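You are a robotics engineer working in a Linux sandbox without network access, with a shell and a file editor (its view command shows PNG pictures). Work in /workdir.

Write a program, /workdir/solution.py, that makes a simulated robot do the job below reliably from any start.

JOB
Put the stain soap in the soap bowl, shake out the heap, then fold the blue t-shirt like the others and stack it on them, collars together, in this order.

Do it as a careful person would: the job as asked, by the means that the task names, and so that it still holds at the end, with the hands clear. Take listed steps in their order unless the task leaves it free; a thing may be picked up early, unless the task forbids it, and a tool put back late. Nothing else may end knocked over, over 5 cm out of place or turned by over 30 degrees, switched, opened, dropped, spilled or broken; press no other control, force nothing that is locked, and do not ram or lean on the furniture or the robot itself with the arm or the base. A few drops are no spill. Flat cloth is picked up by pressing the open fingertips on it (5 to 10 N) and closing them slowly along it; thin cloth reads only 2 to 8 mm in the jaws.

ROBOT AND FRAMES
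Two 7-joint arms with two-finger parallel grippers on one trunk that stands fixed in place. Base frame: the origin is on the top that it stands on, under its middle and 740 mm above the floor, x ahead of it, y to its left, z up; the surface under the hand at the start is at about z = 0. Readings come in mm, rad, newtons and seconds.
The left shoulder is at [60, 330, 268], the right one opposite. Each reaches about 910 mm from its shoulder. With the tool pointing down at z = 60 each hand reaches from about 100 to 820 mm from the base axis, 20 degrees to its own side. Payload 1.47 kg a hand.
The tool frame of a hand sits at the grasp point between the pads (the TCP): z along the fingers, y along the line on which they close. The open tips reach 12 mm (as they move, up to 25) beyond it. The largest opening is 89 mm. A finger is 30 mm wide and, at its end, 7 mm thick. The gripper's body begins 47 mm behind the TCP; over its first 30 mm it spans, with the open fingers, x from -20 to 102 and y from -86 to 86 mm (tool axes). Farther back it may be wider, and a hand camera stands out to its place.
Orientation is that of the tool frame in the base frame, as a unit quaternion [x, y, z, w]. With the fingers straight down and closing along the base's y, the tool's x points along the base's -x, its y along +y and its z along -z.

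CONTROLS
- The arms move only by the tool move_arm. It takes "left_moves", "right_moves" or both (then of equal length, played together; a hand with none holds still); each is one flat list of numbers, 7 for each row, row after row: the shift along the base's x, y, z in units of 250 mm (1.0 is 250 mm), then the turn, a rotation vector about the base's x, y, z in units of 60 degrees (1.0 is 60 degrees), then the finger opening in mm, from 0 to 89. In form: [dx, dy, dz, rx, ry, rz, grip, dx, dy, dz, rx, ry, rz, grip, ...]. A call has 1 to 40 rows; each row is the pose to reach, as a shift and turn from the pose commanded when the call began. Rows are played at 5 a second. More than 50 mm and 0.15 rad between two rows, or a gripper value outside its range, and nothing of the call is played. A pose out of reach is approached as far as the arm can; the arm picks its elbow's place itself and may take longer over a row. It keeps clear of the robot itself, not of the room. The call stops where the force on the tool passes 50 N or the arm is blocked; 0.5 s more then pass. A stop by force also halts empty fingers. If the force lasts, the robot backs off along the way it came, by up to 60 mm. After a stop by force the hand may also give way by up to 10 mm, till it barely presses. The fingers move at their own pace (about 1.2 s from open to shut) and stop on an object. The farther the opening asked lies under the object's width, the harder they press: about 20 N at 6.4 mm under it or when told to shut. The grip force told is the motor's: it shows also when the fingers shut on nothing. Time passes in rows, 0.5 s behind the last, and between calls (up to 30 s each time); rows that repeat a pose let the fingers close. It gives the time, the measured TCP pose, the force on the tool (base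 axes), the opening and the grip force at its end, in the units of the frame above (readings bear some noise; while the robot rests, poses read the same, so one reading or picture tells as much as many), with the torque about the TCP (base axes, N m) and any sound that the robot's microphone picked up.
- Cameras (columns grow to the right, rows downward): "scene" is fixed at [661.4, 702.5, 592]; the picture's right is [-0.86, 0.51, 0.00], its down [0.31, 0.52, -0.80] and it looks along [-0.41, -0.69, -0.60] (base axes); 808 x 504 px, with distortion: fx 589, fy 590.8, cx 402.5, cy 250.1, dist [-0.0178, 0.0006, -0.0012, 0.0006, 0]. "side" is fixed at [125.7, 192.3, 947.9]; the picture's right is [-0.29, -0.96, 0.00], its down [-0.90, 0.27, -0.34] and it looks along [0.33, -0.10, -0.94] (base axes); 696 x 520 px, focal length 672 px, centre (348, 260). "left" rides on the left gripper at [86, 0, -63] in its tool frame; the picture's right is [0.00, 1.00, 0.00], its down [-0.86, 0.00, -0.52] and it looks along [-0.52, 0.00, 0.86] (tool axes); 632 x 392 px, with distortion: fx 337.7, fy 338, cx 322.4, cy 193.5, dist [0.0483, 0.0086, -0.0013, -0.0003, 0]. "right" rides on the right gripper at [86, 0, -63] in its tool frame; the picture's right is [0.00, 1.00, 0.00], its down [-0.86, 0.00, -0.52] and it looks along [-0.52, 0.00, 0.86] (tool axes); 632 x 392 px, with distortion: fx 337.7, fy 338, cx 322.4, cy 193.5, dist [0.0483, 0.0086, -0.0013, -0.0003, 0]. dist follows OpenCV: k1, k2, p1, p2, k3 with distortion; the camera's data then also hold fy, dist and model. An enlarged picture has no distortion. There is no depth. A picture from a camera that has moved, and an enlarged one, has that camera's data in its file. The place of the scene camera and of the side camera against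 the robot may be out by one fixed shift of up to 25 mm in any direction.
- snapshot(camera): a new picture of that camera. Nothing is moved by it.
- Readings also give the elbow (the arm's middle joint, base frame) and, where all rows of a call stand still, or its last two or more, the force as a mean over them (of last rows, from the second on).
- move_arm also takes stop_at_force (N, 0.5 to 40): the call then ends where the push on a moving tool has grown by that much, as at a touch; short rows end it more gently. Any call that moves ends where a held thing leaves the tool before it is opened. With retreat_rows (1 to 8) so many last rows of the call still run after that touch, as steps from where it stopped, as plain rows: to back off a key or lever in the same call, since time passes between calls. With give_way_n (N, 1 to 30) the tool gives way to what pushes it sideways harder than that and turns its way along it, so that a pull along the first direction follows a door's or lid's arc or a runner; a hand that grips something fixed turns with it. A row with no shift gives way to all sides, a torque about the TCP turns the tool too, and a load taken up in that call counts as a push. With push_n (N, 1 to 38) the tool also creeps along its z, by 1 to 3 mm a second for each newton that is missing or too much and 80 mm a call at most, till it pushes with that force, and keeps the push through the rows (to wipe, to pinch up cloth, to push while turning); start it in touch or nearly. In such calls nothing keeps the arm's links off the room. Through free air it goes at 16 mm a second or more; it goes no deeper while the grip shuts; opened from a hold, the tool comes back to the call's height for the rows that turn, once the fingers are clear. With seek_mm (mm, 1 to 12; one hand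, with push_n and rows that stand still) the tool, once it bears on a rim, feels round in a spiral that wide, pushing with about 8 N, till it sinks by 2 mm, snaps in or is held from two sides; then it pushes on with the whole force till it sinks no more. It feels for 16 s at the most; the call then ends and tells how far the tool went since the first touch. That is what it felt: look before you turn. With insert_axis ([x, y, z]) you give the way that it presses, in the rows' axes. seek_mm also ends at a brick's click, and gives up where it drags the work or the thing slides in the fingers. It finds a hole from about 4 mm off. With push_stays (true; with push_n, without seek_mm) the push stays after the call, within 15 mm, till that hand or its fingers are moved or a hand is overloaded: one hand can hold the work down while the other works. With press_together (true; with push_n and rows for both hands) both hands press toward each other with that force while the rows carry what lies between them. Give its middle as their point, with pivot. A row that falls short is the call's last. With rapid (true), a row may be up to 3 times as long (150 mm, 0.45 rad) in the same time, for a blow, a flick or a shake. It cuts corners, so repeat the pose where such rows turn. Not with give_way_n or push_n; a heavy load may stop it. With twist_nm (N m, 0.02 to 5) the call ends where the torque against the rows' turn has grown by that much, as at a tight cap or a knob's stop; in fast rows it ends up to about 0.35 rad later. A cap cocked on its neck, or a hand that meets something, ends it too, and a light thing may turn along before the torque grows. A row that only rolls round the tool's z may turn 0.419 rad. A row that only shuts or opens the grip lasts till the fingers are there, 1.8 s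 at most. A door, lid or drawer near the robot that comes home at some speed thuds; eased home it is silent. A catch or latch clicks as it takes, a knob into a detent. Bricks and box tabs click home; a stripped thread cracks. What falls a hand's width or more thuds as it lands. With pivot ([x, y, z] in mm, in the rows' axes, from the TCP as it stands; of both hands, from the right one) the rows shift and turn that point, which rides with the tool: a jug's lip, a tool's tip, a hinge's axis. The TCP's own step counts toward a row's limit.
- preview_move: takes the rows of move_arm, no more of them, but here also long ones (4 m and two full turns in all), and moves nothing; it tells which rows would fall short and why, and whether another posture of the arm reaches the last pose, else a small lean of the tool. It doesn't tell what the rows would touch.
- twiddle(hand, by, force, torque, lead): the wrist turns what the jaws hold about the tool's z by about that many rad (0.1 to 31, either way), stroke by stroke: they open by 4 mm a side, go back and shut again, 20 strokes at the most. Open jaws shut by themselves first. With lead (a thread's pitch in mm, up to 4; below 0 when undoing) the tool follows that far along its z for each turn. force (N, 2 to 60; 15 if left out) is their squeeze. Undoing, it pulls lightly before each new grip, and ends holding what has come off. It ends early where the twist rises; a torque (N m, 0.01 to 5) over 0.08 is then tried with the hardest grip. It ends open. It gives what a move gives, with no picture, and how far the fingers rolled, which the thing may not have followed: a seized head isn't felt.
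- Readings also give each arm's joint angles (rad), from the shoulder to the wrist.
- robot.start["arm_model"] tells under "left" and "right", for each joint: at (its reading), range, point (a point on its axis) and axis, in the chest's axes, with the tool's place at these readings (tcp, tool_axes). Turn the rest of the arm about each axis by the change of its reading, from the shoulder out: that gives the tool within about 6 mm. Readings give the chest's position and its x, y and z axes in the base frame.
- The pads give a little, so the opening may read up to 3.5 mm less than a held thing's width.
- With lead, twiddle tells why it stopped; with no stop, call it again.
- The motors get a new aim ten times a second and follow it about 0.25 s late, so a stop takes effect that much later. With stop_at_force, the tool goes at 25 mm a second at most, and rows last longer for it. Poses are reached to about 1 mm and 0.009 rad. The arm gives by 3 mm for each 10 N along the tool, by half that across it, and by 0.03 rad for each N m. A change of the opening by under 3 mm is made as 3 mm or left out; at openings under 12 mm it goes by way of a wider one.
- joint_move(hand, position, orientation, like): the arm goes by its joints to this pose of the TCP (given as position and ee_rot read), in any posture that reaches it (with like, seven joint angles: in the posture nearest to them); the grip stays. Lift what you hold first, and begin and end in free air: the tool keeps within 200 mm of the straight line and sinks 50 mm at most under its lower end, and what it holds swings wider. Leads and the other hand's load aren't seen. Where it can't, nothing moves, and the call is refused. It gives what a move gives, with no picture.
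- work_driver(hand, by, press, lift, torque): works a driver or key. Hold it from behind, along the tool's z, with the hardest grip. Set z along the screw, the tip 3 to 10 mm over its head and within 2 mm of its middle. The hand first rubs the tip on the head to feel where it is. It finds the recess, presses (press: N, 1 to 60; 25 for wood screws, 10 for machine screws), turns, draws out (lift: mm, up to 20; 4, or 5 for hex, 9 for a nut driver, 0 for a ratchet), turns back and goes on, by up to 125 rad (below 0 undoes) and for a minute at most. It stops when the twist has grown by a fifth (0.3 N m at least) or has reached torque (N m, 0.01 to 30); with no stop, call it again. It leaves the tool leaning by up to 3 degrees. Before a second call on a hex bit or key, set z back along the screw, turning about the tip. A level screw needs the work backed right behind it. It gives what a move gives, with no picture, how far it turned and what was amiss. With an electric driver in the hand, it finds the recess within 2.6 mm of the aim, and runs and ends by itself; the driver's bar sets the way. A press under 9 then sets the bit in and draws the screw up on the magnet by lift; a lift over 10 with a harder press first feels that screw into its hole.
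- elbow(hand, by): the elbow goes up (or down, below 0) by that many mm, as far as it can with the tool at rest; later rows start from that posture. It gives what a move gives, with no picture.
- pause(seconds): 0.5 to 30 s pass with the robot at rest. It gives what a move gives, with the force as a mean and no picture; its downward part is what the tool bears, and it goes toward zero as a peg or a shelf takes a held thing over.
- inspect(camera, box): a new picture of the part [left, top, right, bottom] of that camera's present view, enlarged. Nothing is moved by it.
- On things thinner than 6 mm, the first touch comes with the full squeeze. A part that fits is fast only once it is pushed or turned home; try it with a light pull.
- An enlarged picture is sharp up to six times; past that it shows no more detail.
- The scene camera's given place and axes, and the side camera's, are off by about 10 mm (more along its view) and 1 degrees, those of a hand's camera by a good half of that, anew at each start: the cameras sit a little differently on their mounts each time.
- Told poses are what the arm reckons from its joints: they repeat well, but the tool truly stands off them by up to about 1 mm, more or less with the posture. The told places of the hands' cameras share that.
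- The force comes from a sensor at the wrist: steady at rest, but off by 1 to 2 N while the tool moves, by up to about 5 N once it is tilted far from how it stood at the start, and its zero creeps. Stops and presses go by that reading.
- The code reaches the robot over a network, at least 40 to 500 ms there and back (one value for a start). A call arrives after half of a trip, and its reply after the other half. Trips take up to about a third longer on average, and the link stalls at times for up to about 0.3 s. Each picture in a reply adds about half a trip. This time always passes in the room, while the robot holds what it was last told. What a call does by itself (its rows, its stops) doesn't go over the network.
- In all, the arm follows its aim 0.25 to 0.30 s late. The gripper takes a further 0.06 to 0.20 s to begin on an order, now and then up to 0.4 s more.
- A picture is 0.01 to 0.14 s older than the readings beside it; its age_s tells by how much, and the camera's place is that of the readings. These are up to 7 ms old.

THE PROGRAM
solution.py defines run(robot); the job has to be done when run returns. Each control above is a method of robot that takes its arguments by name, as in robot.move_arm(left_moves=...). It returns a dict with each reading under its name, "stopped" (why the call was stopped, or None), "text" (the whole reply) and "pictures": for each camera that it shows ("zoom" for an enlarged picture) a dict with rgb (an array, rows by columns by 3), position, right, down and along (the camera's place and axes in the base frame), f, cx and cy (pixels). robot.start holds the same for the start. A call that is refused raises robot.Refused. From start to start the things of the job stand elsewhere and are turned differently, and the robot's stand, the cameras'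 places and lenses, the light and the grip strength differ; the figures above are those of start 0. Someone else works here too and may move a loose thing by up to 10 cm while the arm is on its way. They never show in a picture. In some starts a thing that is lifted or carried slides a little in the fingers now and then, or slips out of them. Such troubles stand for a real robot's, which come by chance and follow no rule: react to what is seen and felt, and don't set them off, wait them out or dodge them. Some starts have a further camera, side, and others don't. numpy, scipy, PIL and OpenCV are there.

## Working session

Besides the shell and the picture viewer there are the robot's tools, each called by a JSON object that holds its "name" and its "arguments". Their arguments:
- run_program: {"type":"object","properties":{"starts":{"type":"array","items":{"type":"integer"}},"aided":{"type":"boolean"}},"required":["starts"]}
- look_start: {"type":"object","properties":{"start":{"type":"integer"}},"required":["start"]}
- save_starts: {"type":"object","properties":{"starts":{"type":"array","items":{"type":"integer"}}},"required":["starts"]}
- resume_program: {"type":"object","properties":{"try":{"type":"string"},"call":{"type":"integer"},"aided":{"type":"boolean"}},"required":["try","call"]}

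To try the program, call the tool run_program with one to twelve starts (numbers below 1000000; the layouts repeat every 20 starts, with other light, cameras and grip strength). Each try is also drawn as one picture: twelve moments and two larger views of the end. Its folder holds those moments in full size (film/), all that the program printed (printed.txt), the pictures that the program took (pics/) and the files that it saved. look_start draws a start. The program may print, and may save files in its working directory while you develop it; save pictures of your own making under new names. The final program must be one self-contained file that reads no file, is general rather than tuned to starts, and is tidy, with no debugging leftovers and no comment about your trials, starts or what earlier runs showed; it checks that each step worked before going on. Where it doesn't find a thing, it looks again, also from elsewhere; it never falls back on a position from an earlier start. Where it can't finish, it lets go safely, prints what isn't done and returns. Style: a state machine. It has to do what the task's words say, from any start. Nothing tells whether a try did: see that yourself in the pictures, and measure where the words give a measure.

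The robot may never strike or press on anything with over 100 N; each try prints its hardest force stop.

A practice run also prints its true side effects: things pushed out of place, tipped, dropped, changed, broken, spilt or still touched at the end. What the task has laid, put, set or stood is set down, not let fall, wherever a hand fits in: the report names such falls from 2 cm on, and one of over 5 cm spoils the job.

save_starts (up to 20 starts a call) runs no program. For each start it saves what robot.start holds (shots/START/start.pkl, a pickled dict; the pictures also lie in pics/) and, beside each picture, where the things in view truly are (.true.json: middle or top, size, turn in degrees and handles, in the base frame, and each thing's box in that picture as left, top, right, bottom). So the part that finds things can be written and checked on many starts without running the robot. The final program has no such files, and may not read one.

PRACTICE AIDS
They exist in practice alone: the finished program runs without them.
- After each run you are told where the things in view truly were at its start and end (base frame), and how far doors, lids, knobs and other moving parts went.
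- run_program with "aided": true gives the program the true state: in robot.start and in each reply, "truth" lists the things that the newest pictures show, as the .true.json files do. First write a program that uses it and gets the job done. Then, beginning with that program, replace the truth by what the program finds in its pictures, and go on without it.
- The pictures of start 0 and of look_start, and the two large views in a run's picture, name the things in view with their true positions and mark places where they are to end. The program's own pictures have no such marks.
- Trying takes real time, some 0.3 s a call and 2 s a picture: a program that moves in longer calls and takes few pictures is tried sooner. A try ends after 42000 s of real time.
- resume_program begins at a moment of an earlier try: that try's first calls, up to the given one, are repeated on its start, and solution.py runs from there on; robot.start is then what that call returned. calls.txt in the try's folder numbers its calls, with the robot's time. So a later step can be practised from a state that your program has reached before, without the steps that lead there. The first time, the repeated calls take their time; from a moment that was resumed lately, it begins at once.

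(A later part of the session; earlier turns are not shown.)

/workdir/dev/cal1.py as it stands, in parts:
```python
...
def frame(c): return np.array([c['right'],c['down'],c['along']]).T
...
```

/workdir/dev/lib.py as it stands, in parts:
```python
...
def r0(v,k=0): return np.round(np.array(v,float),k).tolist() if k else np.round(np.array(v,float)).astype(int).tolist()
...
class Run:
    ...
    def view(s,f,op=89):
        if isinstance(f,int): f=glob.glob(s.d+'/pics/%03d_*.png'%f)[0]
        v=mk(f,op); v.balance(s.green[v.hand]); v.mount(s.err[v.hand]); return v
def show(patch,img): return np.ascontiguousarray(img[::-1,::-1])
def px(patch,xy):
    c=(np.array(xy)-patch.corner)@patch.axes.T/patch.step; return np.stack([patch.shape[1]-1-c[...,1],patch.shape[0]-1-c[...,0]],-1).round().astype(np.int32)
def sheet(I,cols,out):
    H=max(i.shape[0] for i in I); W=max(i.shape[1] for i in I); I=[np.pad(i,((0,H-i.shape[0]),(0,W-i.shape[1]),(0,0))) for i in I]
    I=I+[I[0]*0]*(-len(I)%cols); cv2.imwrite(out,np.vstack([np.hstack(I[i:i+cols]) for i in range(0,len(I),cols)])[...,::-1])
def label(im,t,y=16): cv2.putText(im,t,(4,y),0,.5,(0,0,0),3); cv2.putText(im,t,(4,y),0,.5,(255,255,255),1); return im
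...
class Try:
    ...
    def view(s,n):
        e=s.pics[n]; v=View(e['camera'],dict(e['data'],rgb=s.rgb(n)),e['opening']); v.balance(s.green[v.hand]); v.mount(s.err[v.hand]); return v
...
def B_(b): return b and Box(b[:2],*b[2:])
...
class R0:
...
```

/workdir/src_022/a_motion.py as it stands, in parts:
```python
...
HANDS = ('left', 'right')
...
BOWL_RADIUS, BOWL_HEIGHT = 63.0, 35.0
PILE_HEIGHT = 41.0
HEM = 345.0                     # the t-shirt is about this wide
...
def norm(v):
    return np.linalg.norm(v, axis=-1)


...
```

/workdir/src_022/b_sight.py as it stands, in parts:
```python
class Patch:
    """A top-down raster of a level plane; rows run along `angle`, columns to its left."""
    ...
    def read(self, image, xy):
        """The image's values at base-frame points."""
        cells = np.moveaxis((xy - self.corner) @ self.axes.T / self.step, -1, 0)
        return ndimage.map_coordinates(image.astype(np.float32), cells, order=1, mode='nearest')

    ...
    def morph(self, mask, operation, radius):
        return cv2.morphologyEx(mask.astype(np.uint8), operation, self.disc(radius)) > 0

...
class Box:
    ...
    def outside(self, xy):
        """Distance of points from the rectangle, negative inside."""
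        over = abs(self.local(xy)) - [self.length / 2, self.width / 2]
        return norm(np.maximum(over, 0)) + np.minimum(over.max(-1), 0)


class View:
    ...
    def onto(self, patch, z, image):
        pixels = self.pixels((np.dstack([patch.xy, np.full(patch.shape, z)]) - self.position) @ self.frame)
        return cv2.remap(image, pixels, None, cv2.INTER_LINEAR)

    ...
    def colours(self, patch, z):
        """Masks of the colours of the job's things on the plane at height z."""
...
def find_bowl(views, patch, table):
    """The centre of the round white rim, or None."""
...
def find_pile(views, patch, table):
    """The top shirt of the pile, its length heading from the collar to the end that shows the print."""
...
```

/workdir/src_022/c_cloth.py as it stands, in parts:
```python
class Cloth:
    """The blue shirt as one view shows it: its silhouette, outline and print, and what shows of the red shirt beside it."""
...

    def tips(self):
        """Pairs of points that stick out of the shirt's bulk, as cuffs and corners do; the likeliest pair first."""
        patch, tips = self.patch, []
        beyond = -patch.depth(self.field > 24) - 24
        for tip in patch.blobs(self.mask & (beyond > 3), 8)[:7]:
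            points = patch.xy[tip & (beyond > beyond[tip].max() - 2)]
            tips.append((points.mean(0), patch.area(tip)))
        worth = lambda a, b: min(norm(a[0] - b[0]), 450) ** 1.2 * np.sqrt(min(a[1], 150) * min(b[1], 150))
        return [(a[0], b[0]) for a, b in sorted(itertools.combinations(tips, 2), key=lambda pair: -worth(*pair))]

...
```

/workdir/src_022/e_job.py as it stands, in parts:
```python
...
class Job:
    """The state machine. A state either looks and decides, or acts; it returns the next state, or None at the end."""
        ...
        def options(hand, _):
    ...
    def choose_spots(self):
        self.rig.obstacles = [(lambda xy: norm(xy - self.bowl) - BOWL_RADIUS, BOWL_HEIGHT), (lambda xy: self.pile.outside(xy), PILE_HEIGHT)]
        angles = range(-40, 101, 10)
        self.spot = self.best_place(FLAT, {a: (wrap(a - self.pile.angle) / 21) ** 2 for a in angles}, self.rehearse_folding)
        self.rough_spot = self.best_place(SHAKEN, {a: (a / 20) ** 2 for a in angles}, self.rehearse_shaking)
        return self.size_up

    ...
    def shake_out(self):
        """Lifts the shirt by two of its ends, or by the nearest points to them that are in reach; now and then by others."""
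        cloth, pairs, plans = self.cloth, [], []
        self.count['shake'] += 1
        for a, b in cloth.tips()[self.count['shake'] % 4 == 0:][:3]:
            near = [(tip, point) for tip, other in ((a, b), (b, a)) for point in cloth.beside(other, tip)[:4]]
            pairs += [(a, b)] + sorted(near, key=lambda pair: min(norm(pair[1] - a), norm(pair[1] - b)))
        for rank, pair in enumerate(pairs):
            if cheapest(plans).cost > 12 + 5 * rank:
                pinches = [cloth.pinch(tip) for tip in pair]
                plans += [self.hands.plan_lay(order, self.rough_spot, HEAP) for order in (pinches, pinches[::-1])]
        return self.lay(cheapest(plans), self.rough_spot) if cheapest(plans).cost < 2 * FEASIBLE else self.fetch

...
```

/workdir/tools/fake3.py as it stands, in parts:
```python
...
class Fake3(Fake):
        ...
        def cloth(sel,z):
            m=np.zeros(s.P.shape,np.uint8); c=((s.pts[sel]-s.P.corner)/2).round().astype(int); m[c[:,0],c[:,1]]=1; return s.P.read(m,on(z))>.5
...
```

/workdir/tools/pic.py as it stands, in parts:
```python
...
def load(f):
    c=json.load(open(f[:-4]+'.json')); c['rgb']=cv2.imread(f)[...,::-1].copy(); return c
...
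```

```bash
cd /workdir; cat > dev/w_tab.py <<'E'
import pickle,numpy as np
D=sorted([r for k in (0,1) for r in pickle.load(open('/workdir/view/w%d.pkl'%k,'rb'))],key=lambda r:(round(r['frame'][2]/20),r['run']))
f=lambda v:' '.join('%3d'%x for x in v)
if __name__=='__main__':
  for r in D:
    E=r['E']; s=r['sleeves']
    print(r['run'],r['name'],'a%3d x%3d'%(r['frame'][2],r['frame'][0]),'L%d'%r['frame'][3],'| hem',f([E[0][1][0],E[1][-1][0]]),'slv',f([abs(s[0][1][1]),abs(s[1][-1][1])]),'| 1st',f(E[1][1][[1,5,10]]),'| L',f(E[2][1][[1,5,10]]),'R',f(E[2][-1][[1,5,10]]),'| drift %3d'%r['necks'][1][1],'strip %3d packet %3d'%(r.get('strip',0),r.get('packet',0)))
E
python dev/w_tab.py
```

```text
018 308 a-11 x158 L494 | hem 174 161 slv 265 230 | 1st 102 104 102 | L  91  92  92 R  97 100  97 | drift   7 strip 188 packet 207
020 355 a-29 x208 L474 | hem 166 159 slv 222 214 | 1st  99 106 103 | L  95 100  95 R  78  96 100 | drift  13 strip 194 packet 220
022 468 a-10 x159 L493 | hem 173 164 slv 222 219 | 1st  98 102  96 | L  86  89  86 R  99  98  94 | drift  10 strip 185 packet 199
023 475 a-28 x195 L489 | hem 171 163 slv 213 233 | 1st 104  99  83 | L  88  89  82 R 103 111 111 | drift  -3 strip 196 packet 207
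018 300 a  9 x166 L495 | hem 172 158 slv 267 221 | 1st 101 102 101 | L  85  90  91 R 104 107 104 | drift  11 strip 195 packet 215
018 300 a  9 x178 L488 | hem 176 163 slv 213 208 | 1st  94 105 104 | L  89  98 111 R  98  94  78 | drift  15 strip 189 packet 205
018 305 a  9 x157 L492 | hem 176 155 slv 264 214 | 1st  98 104 100 | L  90  93  88 R  94 102  97 | drift   5 strip 190 packet 206
018 307 a  1 x126 L493 | hem 175 159 slv 221 253 | 1st 104 110 107 | L  90  98  96 R 103 105 100 | drift  11 strip 199 packet 216
018 310 a  8 x170 L494 | hem 172 159 slv 268 223 | 1st  98 107 104 | L  88  95  93 R 102 108 106 | drift   9 strip 197 packet 214
019 326 a  0 x148 L492 | hem 172 165 slv 266 234 | 1st  98 104 101 | L  88  91  88 R 104 102  94 | drift   6 strip 191 packet 203
019 331 a  0 x146 L473 | hem 180 169 slv 223 258 | 1st  88 102 104 | L  95  94  93 R  78  91  91 | drift  12 strip 185 packet 213
019 333 a -1 x162 L493 | hem 176 157 slv 265 251 | 1st  98 107 107 | L  94 105 111 R  95  87  86 | drift   9 strip 192 packet 211
019 337 a  1 x134 L493 | hem 169 166 slv 265 228 | 1st  97 106 107 | L  96  97  94 R  92  92  85 | drift   7 strip 186 packet 198
019 324 a  7 x154 L489 | hem 170 159 slv 267 197 | 1st  95 103 103 | L  87  94  95 R  98 101  95 | drift   8 strip 191 packet 210
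019 334 a  1 x130 L493 | hem 171 164 slv 219 218 | 1st 108 110 106 | L  92  95  93 R  95  96  94 | drift  13 strip 189 packet 207
019 339 a  0 x157 L492 | hem 172 162 slv 218 258 | 1st 106 110 105 | L  93 101  96 R  91  97  94 | drift   8 strip 192 packet 200
020 347 a  1 x118 L493 | hem 172 162 slv 212 263 | 1st 102 113 110 | L  91 103 102 R  96  97  93 | drift   4 strip 197 packet 213
020 345 a  0 x168 L493 | hem 170 160 slv 241 236 | 1st 110 114 110 | L  97 107 108 R  97 105 101 | drift   1 strip 209 packet 227
020 348 a -9 x146 L493 | hem 171 159 slv 260 228 | 1st  98 104 106 | L  87  91  95 R  96 103  99 | drift   2 strip 191 packet 212
021 365 a  1 x173 L492 | hem 172 157 slv 220 214 | 1st  94 102  95 | L  94  97  87 R  79  92  94 | drift   8 strip 184 packet 197
021 371 a  0 x127 L494 | hem 172 161 slv 262 232 | 1st 100 101  97 | L  83  89  91 R  98  95  88 | drift   7 strip 182 packet 198
022 464 a  9 x158 L495 | hem 170 161 slv 266 230 | 1st 109 109 105 | L  95  96  94 R  82  88  84 | drift  10 strip 180 packet 197
022 467 a -1 x121 L493 | hem 174 159 slv 262 208 | 1st 103 106 103 | L  88  95  97 R  91  90  85 | drift  11 strip 182 packet 195
022 473 a  9 x158 L492 | hem 174 162 slv 231 229 | 1st 110 114 106 | L  93  99  96 R  96  98  92 | drift   0 strip 194 packet 208
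022 466 a  0 x148 L492 | hem 173 161 slv 261 262 | 1st  97 104 100 | L  88  93  91 R  90  97  95 | drift   3 strip 187 packet 209
022 474 a -1 x143 L482 | hem 175 158 slv 223 218 | 1st  99 109 107 | L  89  94  90 R  91  96  95 | drift  12 strip 187 packet 201
023 465 a  9 x179 L484 | hem 173 161 slv 266 212 | 1st  91 100 103 | L  83  88  92 R  89  92  87 | drift   7 strip 177 packet 199
023 471 a  0 x140 L491 | hem 172 159 slv 229 218 | 1st 100 105 101 | L  84  92  91 R  96  97  94 | drift  11 strip 186 packet 195
023 477 a  0 x139 L491 | hem 172 162 slv 267 260 | 1st 103 104 101 | L  94  98  98 R  76  89  87 | drift   6 strip 183 packet 203
023 479 a  0 x157 L492 | hem 170 163 slv 223 219 | 1st  93  98  94 | L  85  89  85 R  93  94  93 | drift  11 strip 180 packet 197
018 316 a 19 x157 L492 | hem 175 163 slv 267 254 | 1st 108 105  97 | L 100  97  85 R  86  98 102 | drift  13 strip 190 packet 206
018 303 a 19 x177 L494 | hem 174 165 slv 264 225 | 1st  93 100 100 | L  84  89  88 R  92 105 106 | drift   7 strip 191 packet 208
018 303 a 20 x177 L489 | hem 174 160 slv 227 211 | 1st  95 102  98 | L  92  92  86 R  90 102  99 | drift  15 strip 189 packet 202
018 315 a 19 x179 L494 | hem 175 166 slv 248 228 | 1st 105 113 107 | L  97 103  97 R  92 100 100 | drift   2 strip 199 packet 213
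018 318 a 20 x135 L492 | hem 176 173 slv 263 225 | 1st  89 100  99 | L  92  91  87 R 106 112 106 | drift  10 strip 198 packet 210
019 323 a 19 x178 L494 | hem 170 164 slv 267 227 | 1st  91 103 104 | L  81  91  92 R 103 110 109 | drift   5 strip 198 packet 213
019 329 a 10 x158 L492 | hem 174 159 slv 267 224 | 1st 106 104 103 | L  96  91  91 R  88 104 105 | drift   6 strip 191 packet 210
020 343 a 19 x177 L493 | hem 176 166 slv 254 228 | 1st  95 106 107 | L 103 100  96 R  92 103 100 | drift   4 strip 199 packet 217
020 350 a 11 x174 L491 | hem 174 154 slv 242 226 | 1st  99 100  95 | L 100  92  84 R  90 103 107 | drift   3 strip 191 packet 209
020 356 a 20 x160 L493 | hem 176 163 slv 266 184 | 1st 101 105  97 | L  95  96  91 R  94  96  88 | drift   8 strip 189 packet 205
021 361 a 29 x165 L491 | hem 177 157 slv 187 232 | 1st 108 102  88 | L 100  99  89 R  81  87  88 | drift  15 strip 182 packet 193
021 363 a 18 x182 L492 | hem 175 160 slv 266 223 | 1st  95  99  89 | L  92  88  83 R  89 101  98 | drift   9 strip 185 packet 207
021 369 a 10 x155 L494 | hem 171 161 slv 260 228 | 1st  98 104 101 | L  96  94  89 R  86  98 102 | drift   2 strip 190 packet 209
021 375 a 10 x164 L493 | hem 168 160 slv 264 223 | 1st  99 104  99 | L  94  94  90 R  89  99  99 | drift   8 strip 189 packet 204
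022 460 a 10 x177 L489 | hem 177 165 slv 253 237 | 1st  89 102 101 | L  91  99 100 R  97 101 100 | drift   3 strip 198 packet 212
022 469 a 11 x174 L488 | hem 176 158 slv 195 219 | 1st 105 108 101 | L 112 112 108 R  73  78  74 | drift  10 strip 187 packet 195
022 461 a 27 x160 L490 | hem 170 165 slv 269 259 | 1st 116 109  94 | L 103  97  83 R  88  93  94 | drift   9 strip 185 packet 200
022 463 a 18 x174 L493 | hem 176 163 slv 243 228 | 1st 115 112 105 | L 103  99  94 R  81  89  89 | drift   3 strip 185 packet 201
023 476 a 20 x157 L493 | hem 175 157 slv 266 245 | 1st 110 108  97 | L 106 105  98 R  78  85  84 | drift  11 strip 185 packet 201
023 478 a 20 x126 L492 | hem 175 169 slv 264 216 | 1st  97 100  91 | L  91  90  86 R  96 104 100 | drift   6 strip 189 packet 206
023 483 a 18 x180 L494 | hem 177 163 slv 224 212 | 1st 100 101  96 | L  90  88  86 R  95  98  95 | drift  12 strip 184 packet 195
023 470 a 10 x165 L494 | hem 172 161 slv 265 225 | 1st  97  97  95 | L  84  84  82 R  97 102  99 | drift   8 strip 184 packet 198
018 301 a 30 x161 L490 | hem 173 163 slv 268 258 | 1st  97 101  96 | L  96  93  84 R  98 109 111 | drift   9 strip 198 packet 218
019 321 a 30 x169 L492 | hem 172 160 slv 270 252 | 1st 112 110 101 | L 103  99  93 R  87  93  91 | drift  14 strip 188 packet 201
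020 341 a 30 x158 L494 | hem 171 162 slv 248 263 | 1st 115 118 105 | L 110 116 121 R  85  85  79 | drift   1 strip 198 packet 212
023 481 a 30 x164 L492 | hem 176 166 slv 255 217 | 1st 112 110 101 | L 107 111 103 R  86 100  95 | drift   0 strip 205 packet 217
023 481 a 30 x157 L491 | hem 170 172 slv 230 258 | 1st  99 117 109 | L  97 110 102 R  92  96  92 | drift   0 strip 197 packet 211
018 302 a 89 x405 L486 | hem 179 164 slv 205 194 | 1st  96 102 101 | L  88  94  94 R  94  94  82 | drift  16 strip 183 packet 193
018 302 a 89 x410 L490 | hem 172 164 slv 234 213 | 1st  93 107 105 | L  86  97  97 R  96 100  94 | drift   2 strip 195 packet 208
018 312 a 88 x416 L476 | hem 169 165 slv 211 254 | 1st  81  97 100 | L  82  88  86 R  86  99  96 | drift  15 strip 184 packet 195
019 322 a 89 x404 L486 | hem 176 164 slv 206 182 | 1st 103 109 105 | L  95 100 109 R  85  82  64 | drift  16 strip 177 packet 191
020 342 a 89 x391 L483 | hem 175 166 slv 217 195 | 1st  93 101  98 | L  99  88  82 R  77  84  82 | drift  16 strip 172 packet 196
020 352 a 89 x411 L474 | hem 172 165 slv 225 216 | 1st  89 115 114 | L  90 105  98 R  92  98  90 | drift   2 strip 197 packet 216
021 382 a 89 x391 L480 | hem 175 162 slv 210 199 | 1st  97 103  99 | L 100  96  94 R  73  79  74 | drift  16 strip 172 packet 187
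021 402 a 89 x388 L479 | hem 178 165 slv 208 240 | 1st  92  99  98 | L  88  92  93 R  80  84  82 | drift  16 strip 174 packet 184
021 432 a 89 x410 L487 | hem 175 165 slv 218 208 | 1st  92 104 101 | L  89  92  84 R  86  91  85 | drift  15 strip 178 packet 188
021 392 a 88 x410 L483 | hem 178 163 slv 275 253 | 1st  94 103 105 | L 100  96  95 R  76  85  87 | drift  13 strip 179 packet 206
021 452 a 89 x412 L476 | hem 176 161 slv 209 234 | 1st  96 100  96 | L  98 100  96 R  76  89  89 | drift  14 strip 184 packet 196
022 462 a 88 x396 L476 | hem 171 162 slv 233 205 | 1st  90  99 110 | L  87  87  95 R  86  92  88 | drift   2 strip 179 packet 213
022 462 a 89 x390 L476 | hem 175 164 slv 211 201 | 1st  95 100 101 | L  92  88  86 R  94  96  87 | drift  10 strip 182 packet 191
022 472 a 89 x408 L476 | hem 175 156 slv 221 194 | 1st  98 104  99 | L  90  91  82 R  73  85  85 | drift  15 strip 172 packet 185
023 482 a 89 x388 L483 | hem 177 165 slv 218 258 | 1st  91 101  99 | L  90  90  86 R  89  89  84 | drift  16 strip 176 packet 182
023 492 a 89 x411 L480 | hem 176 157 slv 213 191 | 1st 107 105  95 | L 104  95  83 R  74  81  75 | drift  14 strip 172 packet 182
019 332 a 90 x412 L484 | hem 176 162 slv 222 206 | 1st  88  97  99 | L  89  88  83 R  87  99  96 | drift  11 strip 183 packet 199
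020 362 a 90 x389 L483 | hem 176 165 slv 271 258 | 1st 101 109 112 | L  96 100  98 R  80  84  86 | drift  12 strip 182 packet 201
020 372 a 91 x416 L478 | hem 174 162 slv 215 200 | 1st  93 102 101 | L  92  96  94 R  79  85  75 | drift  17 strip 177 packet 201
021 412 a 90 x410 L471 | hem 161 158 slv 210 262 | 1st 103 113 109 | L  96 100  97 R  77  81  80 | drift  15 strip 179 packet 199
023 482 a 93 x383 L489 | hem 162 164 slv 155 255 | 1st 104 101  94 | L 101 105  97 R  72  83  84 | drift  10 strip 183 packet 274
```

```bash
cd /workdir; cat > dev/w_fit.py <<'E'
exec(open('/workdir/dev/w_tab.py').read().split("if __name__")[0])
D=[r for r in D if r['run']>='020' and 150<r.get('packet',0)<250]; HW=91
rows=[]
for r in D:
    E=r['E']; dr=np.clip(-r['necks'][1][1],-16,16); lack=HW-E[1][1][[1,-2]]-dr; half=HW+dr+np.clip(lack/2,-8,8)
    rows.append([r['strip'],r['packet'],E[1][1][1:-1].mean(),r['necks'][1][1],half.mean(),r['frame'][2]>60,abs(r['sleeves'][0][1][1]),abs(r['sleeves'][1][-1][1]),E[1][-1][0],r['frame'][3],lack.mean()])
A=np.array(rows,float); names='strip packet L1 drift half turned slv1 slv2 hem2 len lack'.split(); print(len(A))
for g in (0,1): print(g,dict(zip(names,np.round(A[A[:,5]==g].mean(0),1).tolist())),'\n  sd',np.round(A[A[:,5]==g].std(0),1))
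def fit(y,cols):
    X=np.c_[np.ones(len(A)),A[:,cols]-A[:,cols].mean(0)]; c,*_=np.linalg.lstsq(X,y,rcond=None); res=y-X@c; se=np.sqrt(np.diag(np.linalg.inv(X.T@X)))*res.std()
    print('  ',' '.join('%s %.2f(%.2f)'%(n,a,s) for n,a,s in zip(['c']+[names[k] for k in cols],c,se)),'sd %.1f of %.1f'%(res.std(),y.std()))
for k in (0,1):
    print(names[k]); fit(A[:,k],[10]); fit(A[:,k],[2,3]); fit(A[:,k],[2,3,5]); fit(A[:,k],[2,3,6,7]); fit(A[:,k],[2,3,5,6,7,8,9])
print('packet from strip'); fit(A[:,1],[0]); fit(A[:,1],[0,5,6,7])
E
python dev/w_fit.py
```

```text
50
0 {'strip': 189.5, 'packet': 205.3, 'L1': 103.7, 'drift': 6.9, 'half': 82.6, 'turned': 0.0, 'slv1': 244.2, 'slv2': 229.6, 'hem2': 162.0, 'len': 491.7, 'lack': -3.3} 
  sd [ 7.2  8.1  5.   4.5  2.9  0.  22.4 17.7  3.5  3.9  7.5]
1 {'strip': 178.8, 'packet': 195.7, 'L1': 102.5, 'drift': 13.4, 'half': 80.3, 'turned': 1.0, 'slv1': 224.0, 'slv2': 221.3, 'hem2': 162.9, 'len': 479.5, 'lack': 4.7} 
  sd [ 6.3 10.5  4.   4.4  2.4  0.  20.4 25.8  3.2  4.   6.3]
strip
   c 186.26(0.82) lack -0.77(0.10) sd 5.8 of 8.5
   c 186.26(0.72) L1 0.42(0.16) drift -1.08(0.14) sd 5.1 of 8.5
   c 186.26(0.68) L1 0.45(0.15) drift -0.86(0.16) turned -4.45(1.78) sd 4.8 of 8.5
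   c 186.26(0.71) L1 0.39(0.17) drift -1.11(0.15) slv1 -0.02(0.03) slv2 0.02(0.04) sd 5.0 of 8.5
   c 186.26(0.64) L1 0.42(0.15) drift -0.82(0.16) turned -8.86(2.74) slv1 -0.04(0.03) slv2 0.01(0.03) hem2 0.34(0.21) len -0.26(0.17) sd 4.5 of 8.5
packet
   c 202.41(1.01) lack -0.86(0.13) sd 7.2 of 9.9
   c 202.41(0.92) L1 0.41(0.21) drift -1.23(0.18) sd 6.5 of 9.9
   c 202.41(0.92) L1 0.42(0.21) drift -1.15(0.22) turned -1.62(2.41) sd 6.5 of 9.9
   c 202.41(0.90) L1 0.43(0.21) drift -1.14(0.19) slv1 0.06(0.04) slv2 -0.01(0.05) sd 6.4 of 9.9
   c 202.41(0.82) L1 0.36(0.20) drift -1.07(0.21) turned -9.61(3.51) slv1 0.09(0.04) slv2 0.00(0.04) hem2 0.23(0.27) len -0.74(0.22) sd 5.8 of 9.9
packet from strip
   c 202.41(0.75) strip 0.99(0.09) sd 5.3 of 9.9
   c 202.41(0.67) strip 1.05(0.10) turned 3.59(1.91) slv1 0.11(0.03) slv2 -0.02(0.03) sd 4.8 of 9.9
```

```bash
cd /workdir; python - <<'E'
def edit(p,*pairs):
    s=open(p).read()
    for a,b in pairs:
        assert s.count(a)==1,(a,s.count(a)); s=s.replace(a,b)
    open(p,'w').write(s)
edit('src/c_cloth.py',('''    def tips(self):
        """Pairs of points that stick out of the shirt's bulk, as cuffs and corners do; the likeliest pair first."""
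''','''    def tips(self, frame=None):
        """Pairs of points that stick out of the shirt's bulk, as cuffs and corners do; the likeliest pair first.

        With a frame, the pairs that lie along it are preferred."""
'''),('''        worth = lambda a, b: min(norm(a[0] - b[0]), 450) ** 1.2 * np.sqrt(min(a[1], 150) * min(b[1], 150))
''','''        apart = lambda step: abs(frame.axes @ step) @ [1, -.25] if frame else norm(step)
        worth = lambda a, b: np.clip(apart(a[0] - b[0]), 20, 450) ** 1.2 * np.sqrt(min(a[1], 150) * min(b[1], 150))
'''))
edit('src/e_job.py',('''        """Lifts the shirt by two of its ends, or by the nearest points to them that are in reach; now and then by others."""
''','''        """Lifts the shirt by two of its ends, or by the nearest points to them that are in reach; now and then by others.

        A shirt that is still spread from the last shake is taken crosswise to the way it hung then."""
'''),('''cloth.tips()[self''','''cloth.tips(self.rough_spot if self.frame is self.rough_spot and np.ptp(cloth.outline, axis=0).max() > 380 else None)[self'''))
E
cat > dev/t_shake.py <<'E'
exec(open('/workdir/dev/lib.py').read())
def cjob(s):
    d=glob.glob('/workdir/runs/*_start%s'%s)[-1]; R=Run(d,slice(2,12)); J=Job(R0(int(s)%20)); J.eyes.table=t=R.table; c=d+'/spots.pkl'
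    q=Patch(t.centre,(t.length/2,t.width/2),2.5,t.angle); J.pile=find_pile(R.V,q,t); J.bowl=find_bowl(R.V,q,t)
    if not os.path.exists(c): J.choose_spots(); pickle.dump([[*b.centre,b.angle,0,HEM] for b in (J.spot,J.rough_spot)],open(c,'wb'))
    J.spot,J.rough_spot=map(B_,pickle.load(open(c,'rb'))); J.rig.obstacles=[(lambda xy: norm(xy - J.bowl) - BOWL_RADIUS, BOWL_HEIGHT), (lambda xy: J.pile.outside(xy), PILE_HEIGHT)]
    return R,J
if __name__=='__main__':
  I=[]
  for a in sys.argv[1:]:
    s,ns=a.split(':'); R,J=cjob(s); print(s,'spot',r0([*J.spot.centre,J.spot.angle]),'rough',r0([*J.rough_spot.centre,J.rough_spot.angle]))
    for n in ns.split(','):
        J.frame=J.spot if n[-1]=='p' else J.rough_spot; n=int(n.rstrip('p')); v=R.view(n); c=J.cloth=Cloth(v,R.table,4); J.count['shake']=0; got=[]
        J.lay=lambda plan,place: got.append((plan,place)); seen=[]; tips=c.tips; c.tips=lambda *a: seen.append(tips(*a)) or seen[-1]; t=time.time(); r=J.shake_out()
        q=Patch(c.centre,(320,340),2.2); im=show(q,v.onto(q,4,v.rgb))
        for k,p in list(enumerate(seen[0][:3]))[::-1]: cv2.polylines(im,[px(q,p)],False,[(255,255,0),(255,160,0),(160,100,100)][k],1)
        for plan,place in got:
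            for h,col in zip(HANDS,((0,255,0),(255,0,0))): cv2.circle(im,tuple(map(int,px(q,plan.options[h].path[1][0][:2]))),6,col,2)
        I.append(label(im,'%s:%d %s %.0fs'%(s,n,'%.0f%s'%(got[0][0].cost,' spot' if got[0][1] is J.spot else '') if got else r.__name__,time.time()-t)))
  sheet(I,6,'/workdir/view/%s.png'%os.environ.get('O','a'))
E
O=a python dev/t_shake.py 492:178p,199,220,240,282,322,362,403,422,442 481:210,229,250,271,312 & O=b python dev/t_shake.py 482:176p,197,216,235,247,265,286,370p,390,430 462:197,216,236; wait; python -c "
import cv2,numpy as np; cv2.imwrite('view/a.png',np.vstack([cv2.imread('view/%s.png'%k) for k in 'ab']))"
```

```text
492 spot [420, -210, 90] rough [280, -70, 10]
481 spot [190, 20, 30] rough [270, 260, -20]
482 spot [400, -220, 90] rough [280, -70, 10]
462 spot [400, -220, 90] rough [280, -70, 10]
```

View /workdir/view/a.png

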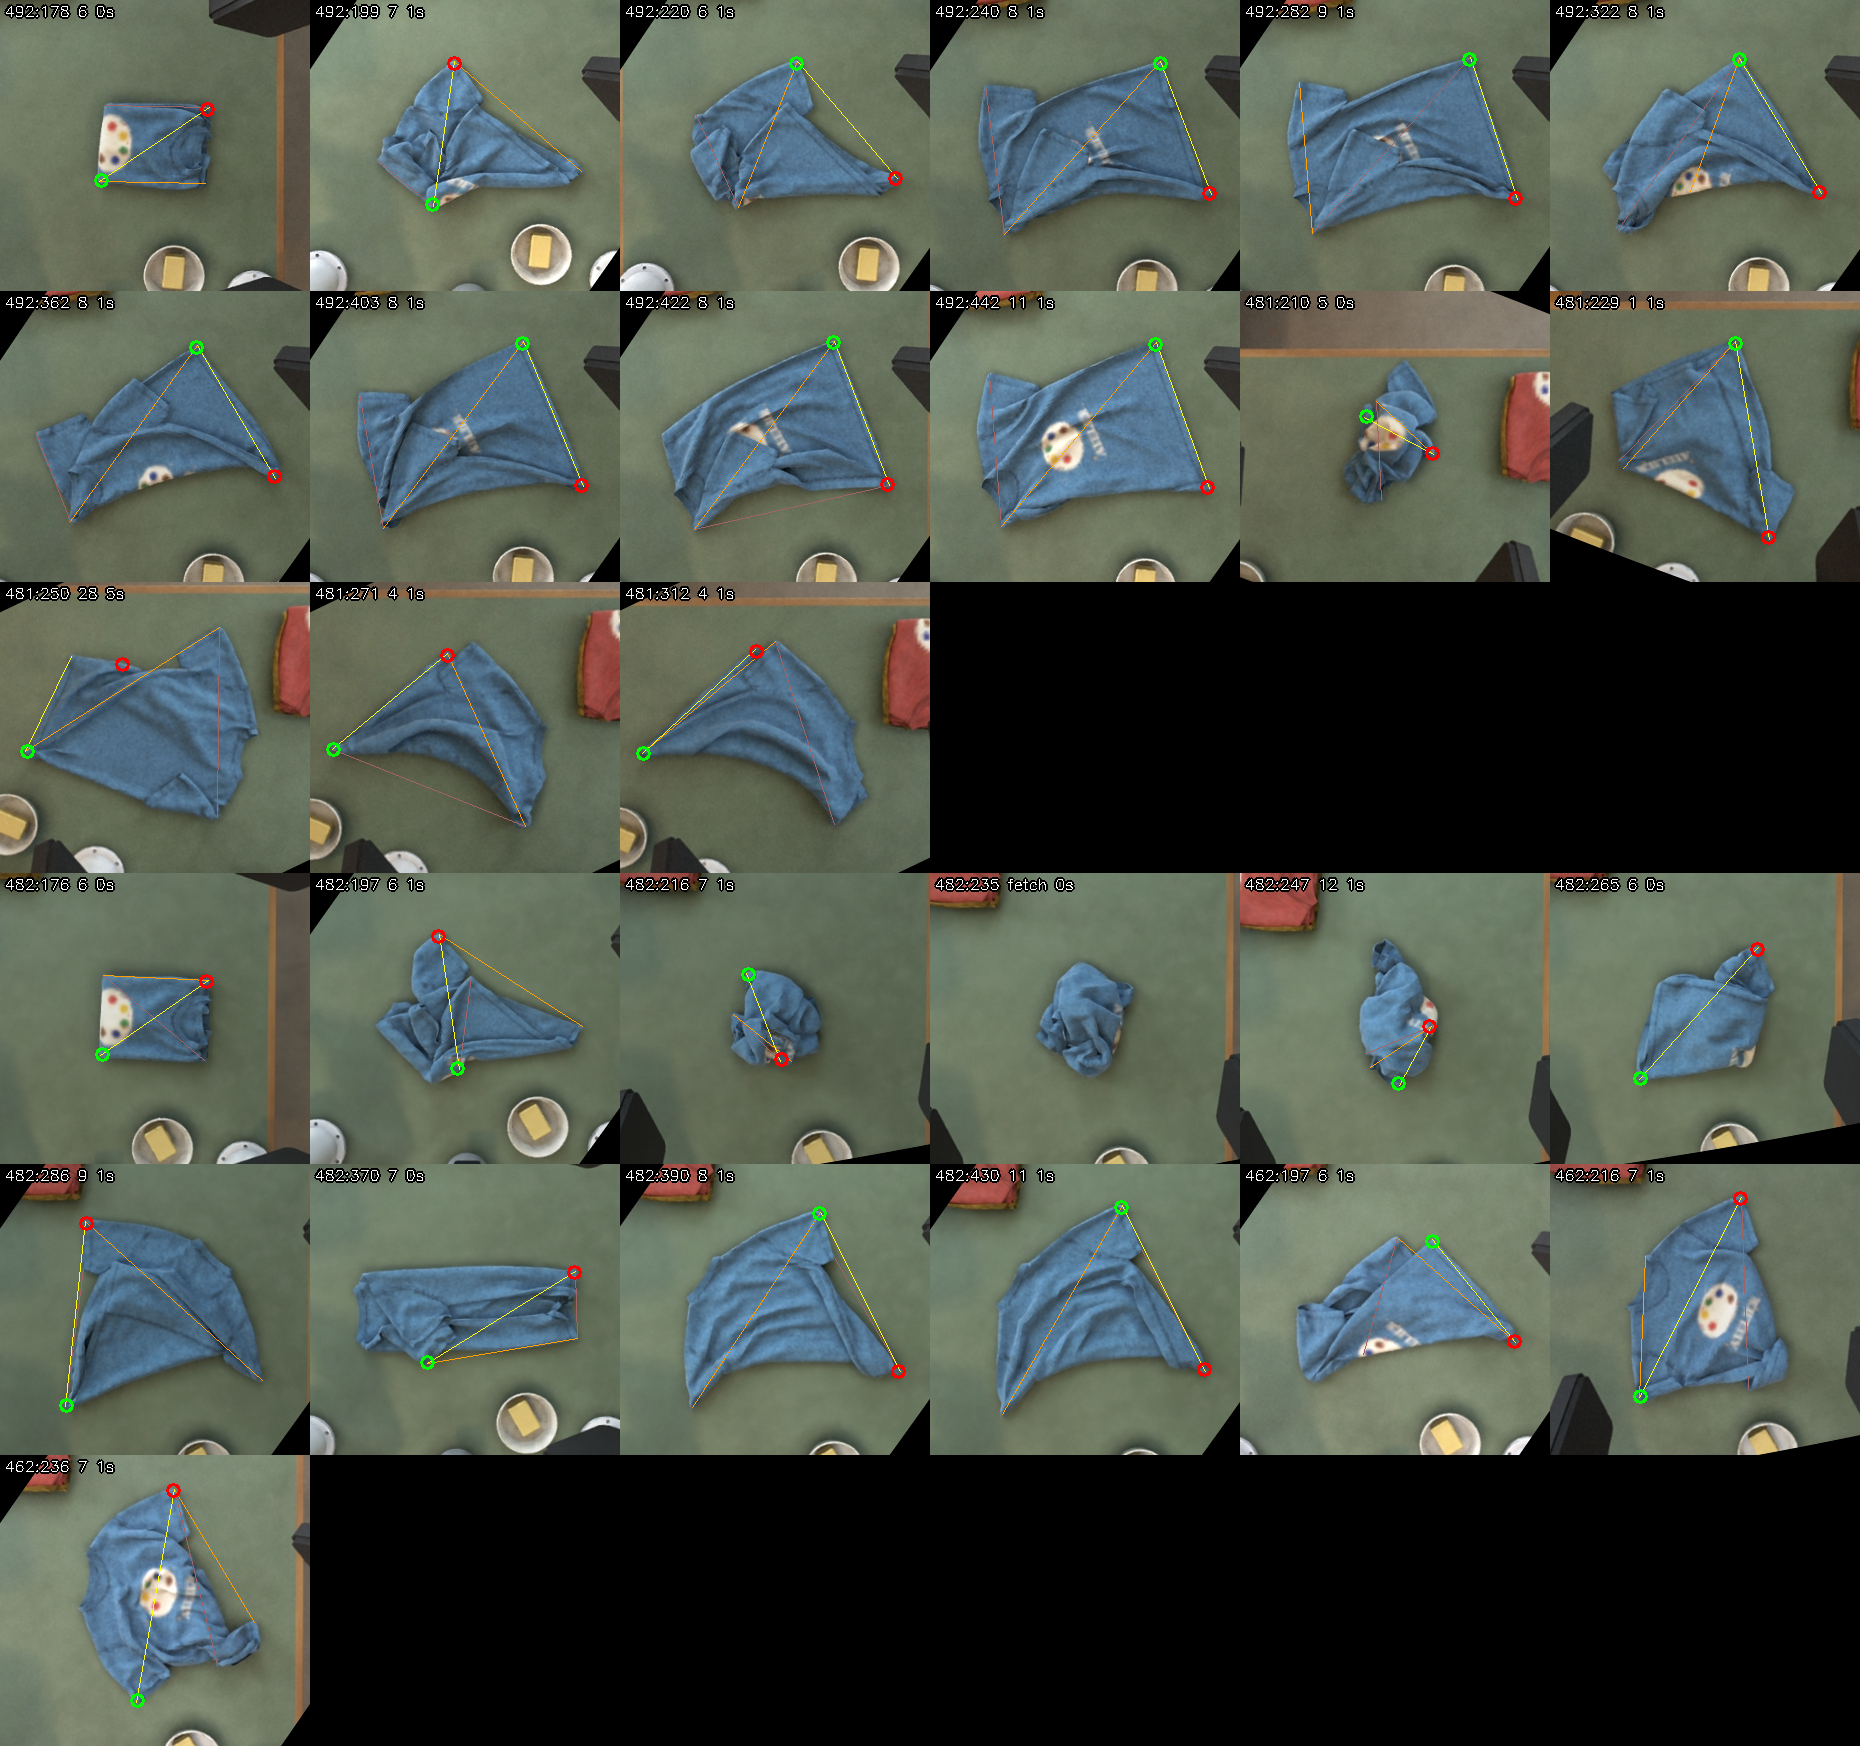

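```bash
cd /workdir; cat > dev/t_mask.py <<'E'
__name__='x'; exec(open('/workdir/dev/t_shake.py').read())
I=[]
for a in sys.argv[1:]:
    s,ns=a.split(':'); R,J=cjob(s)
    for n in map(int,ns.split(',')):
        v=R.view(n); c=Cloth(v,R.table,4); q=Patch(c.centre,(190,190),1.0); im=show(q,v.onto(q,4,v.rgb)); cv2.polylines(im,[px(q,c.outline)],True,(255,255,0),1)
        g=v.colours(q,4)['green']; im[show(q,q.morph(g,cv2.MORPH_GRADIENT,1))&(np.indices(q.shape).sum(0)%2==0)]=(255,0,255)
        for p in c.tips()[:1]: cv2.polylines(im,[px(q,p)],False,(0,255,0),1)
        I.append(label(im,'%s:%d'%(s,n)))
sheet(I,4,'/workdir/view/a.png')
E
python dev/t_mask.py 482:53,197,216,235,247 492:54,199 481:210
```

```text
(no output)
```

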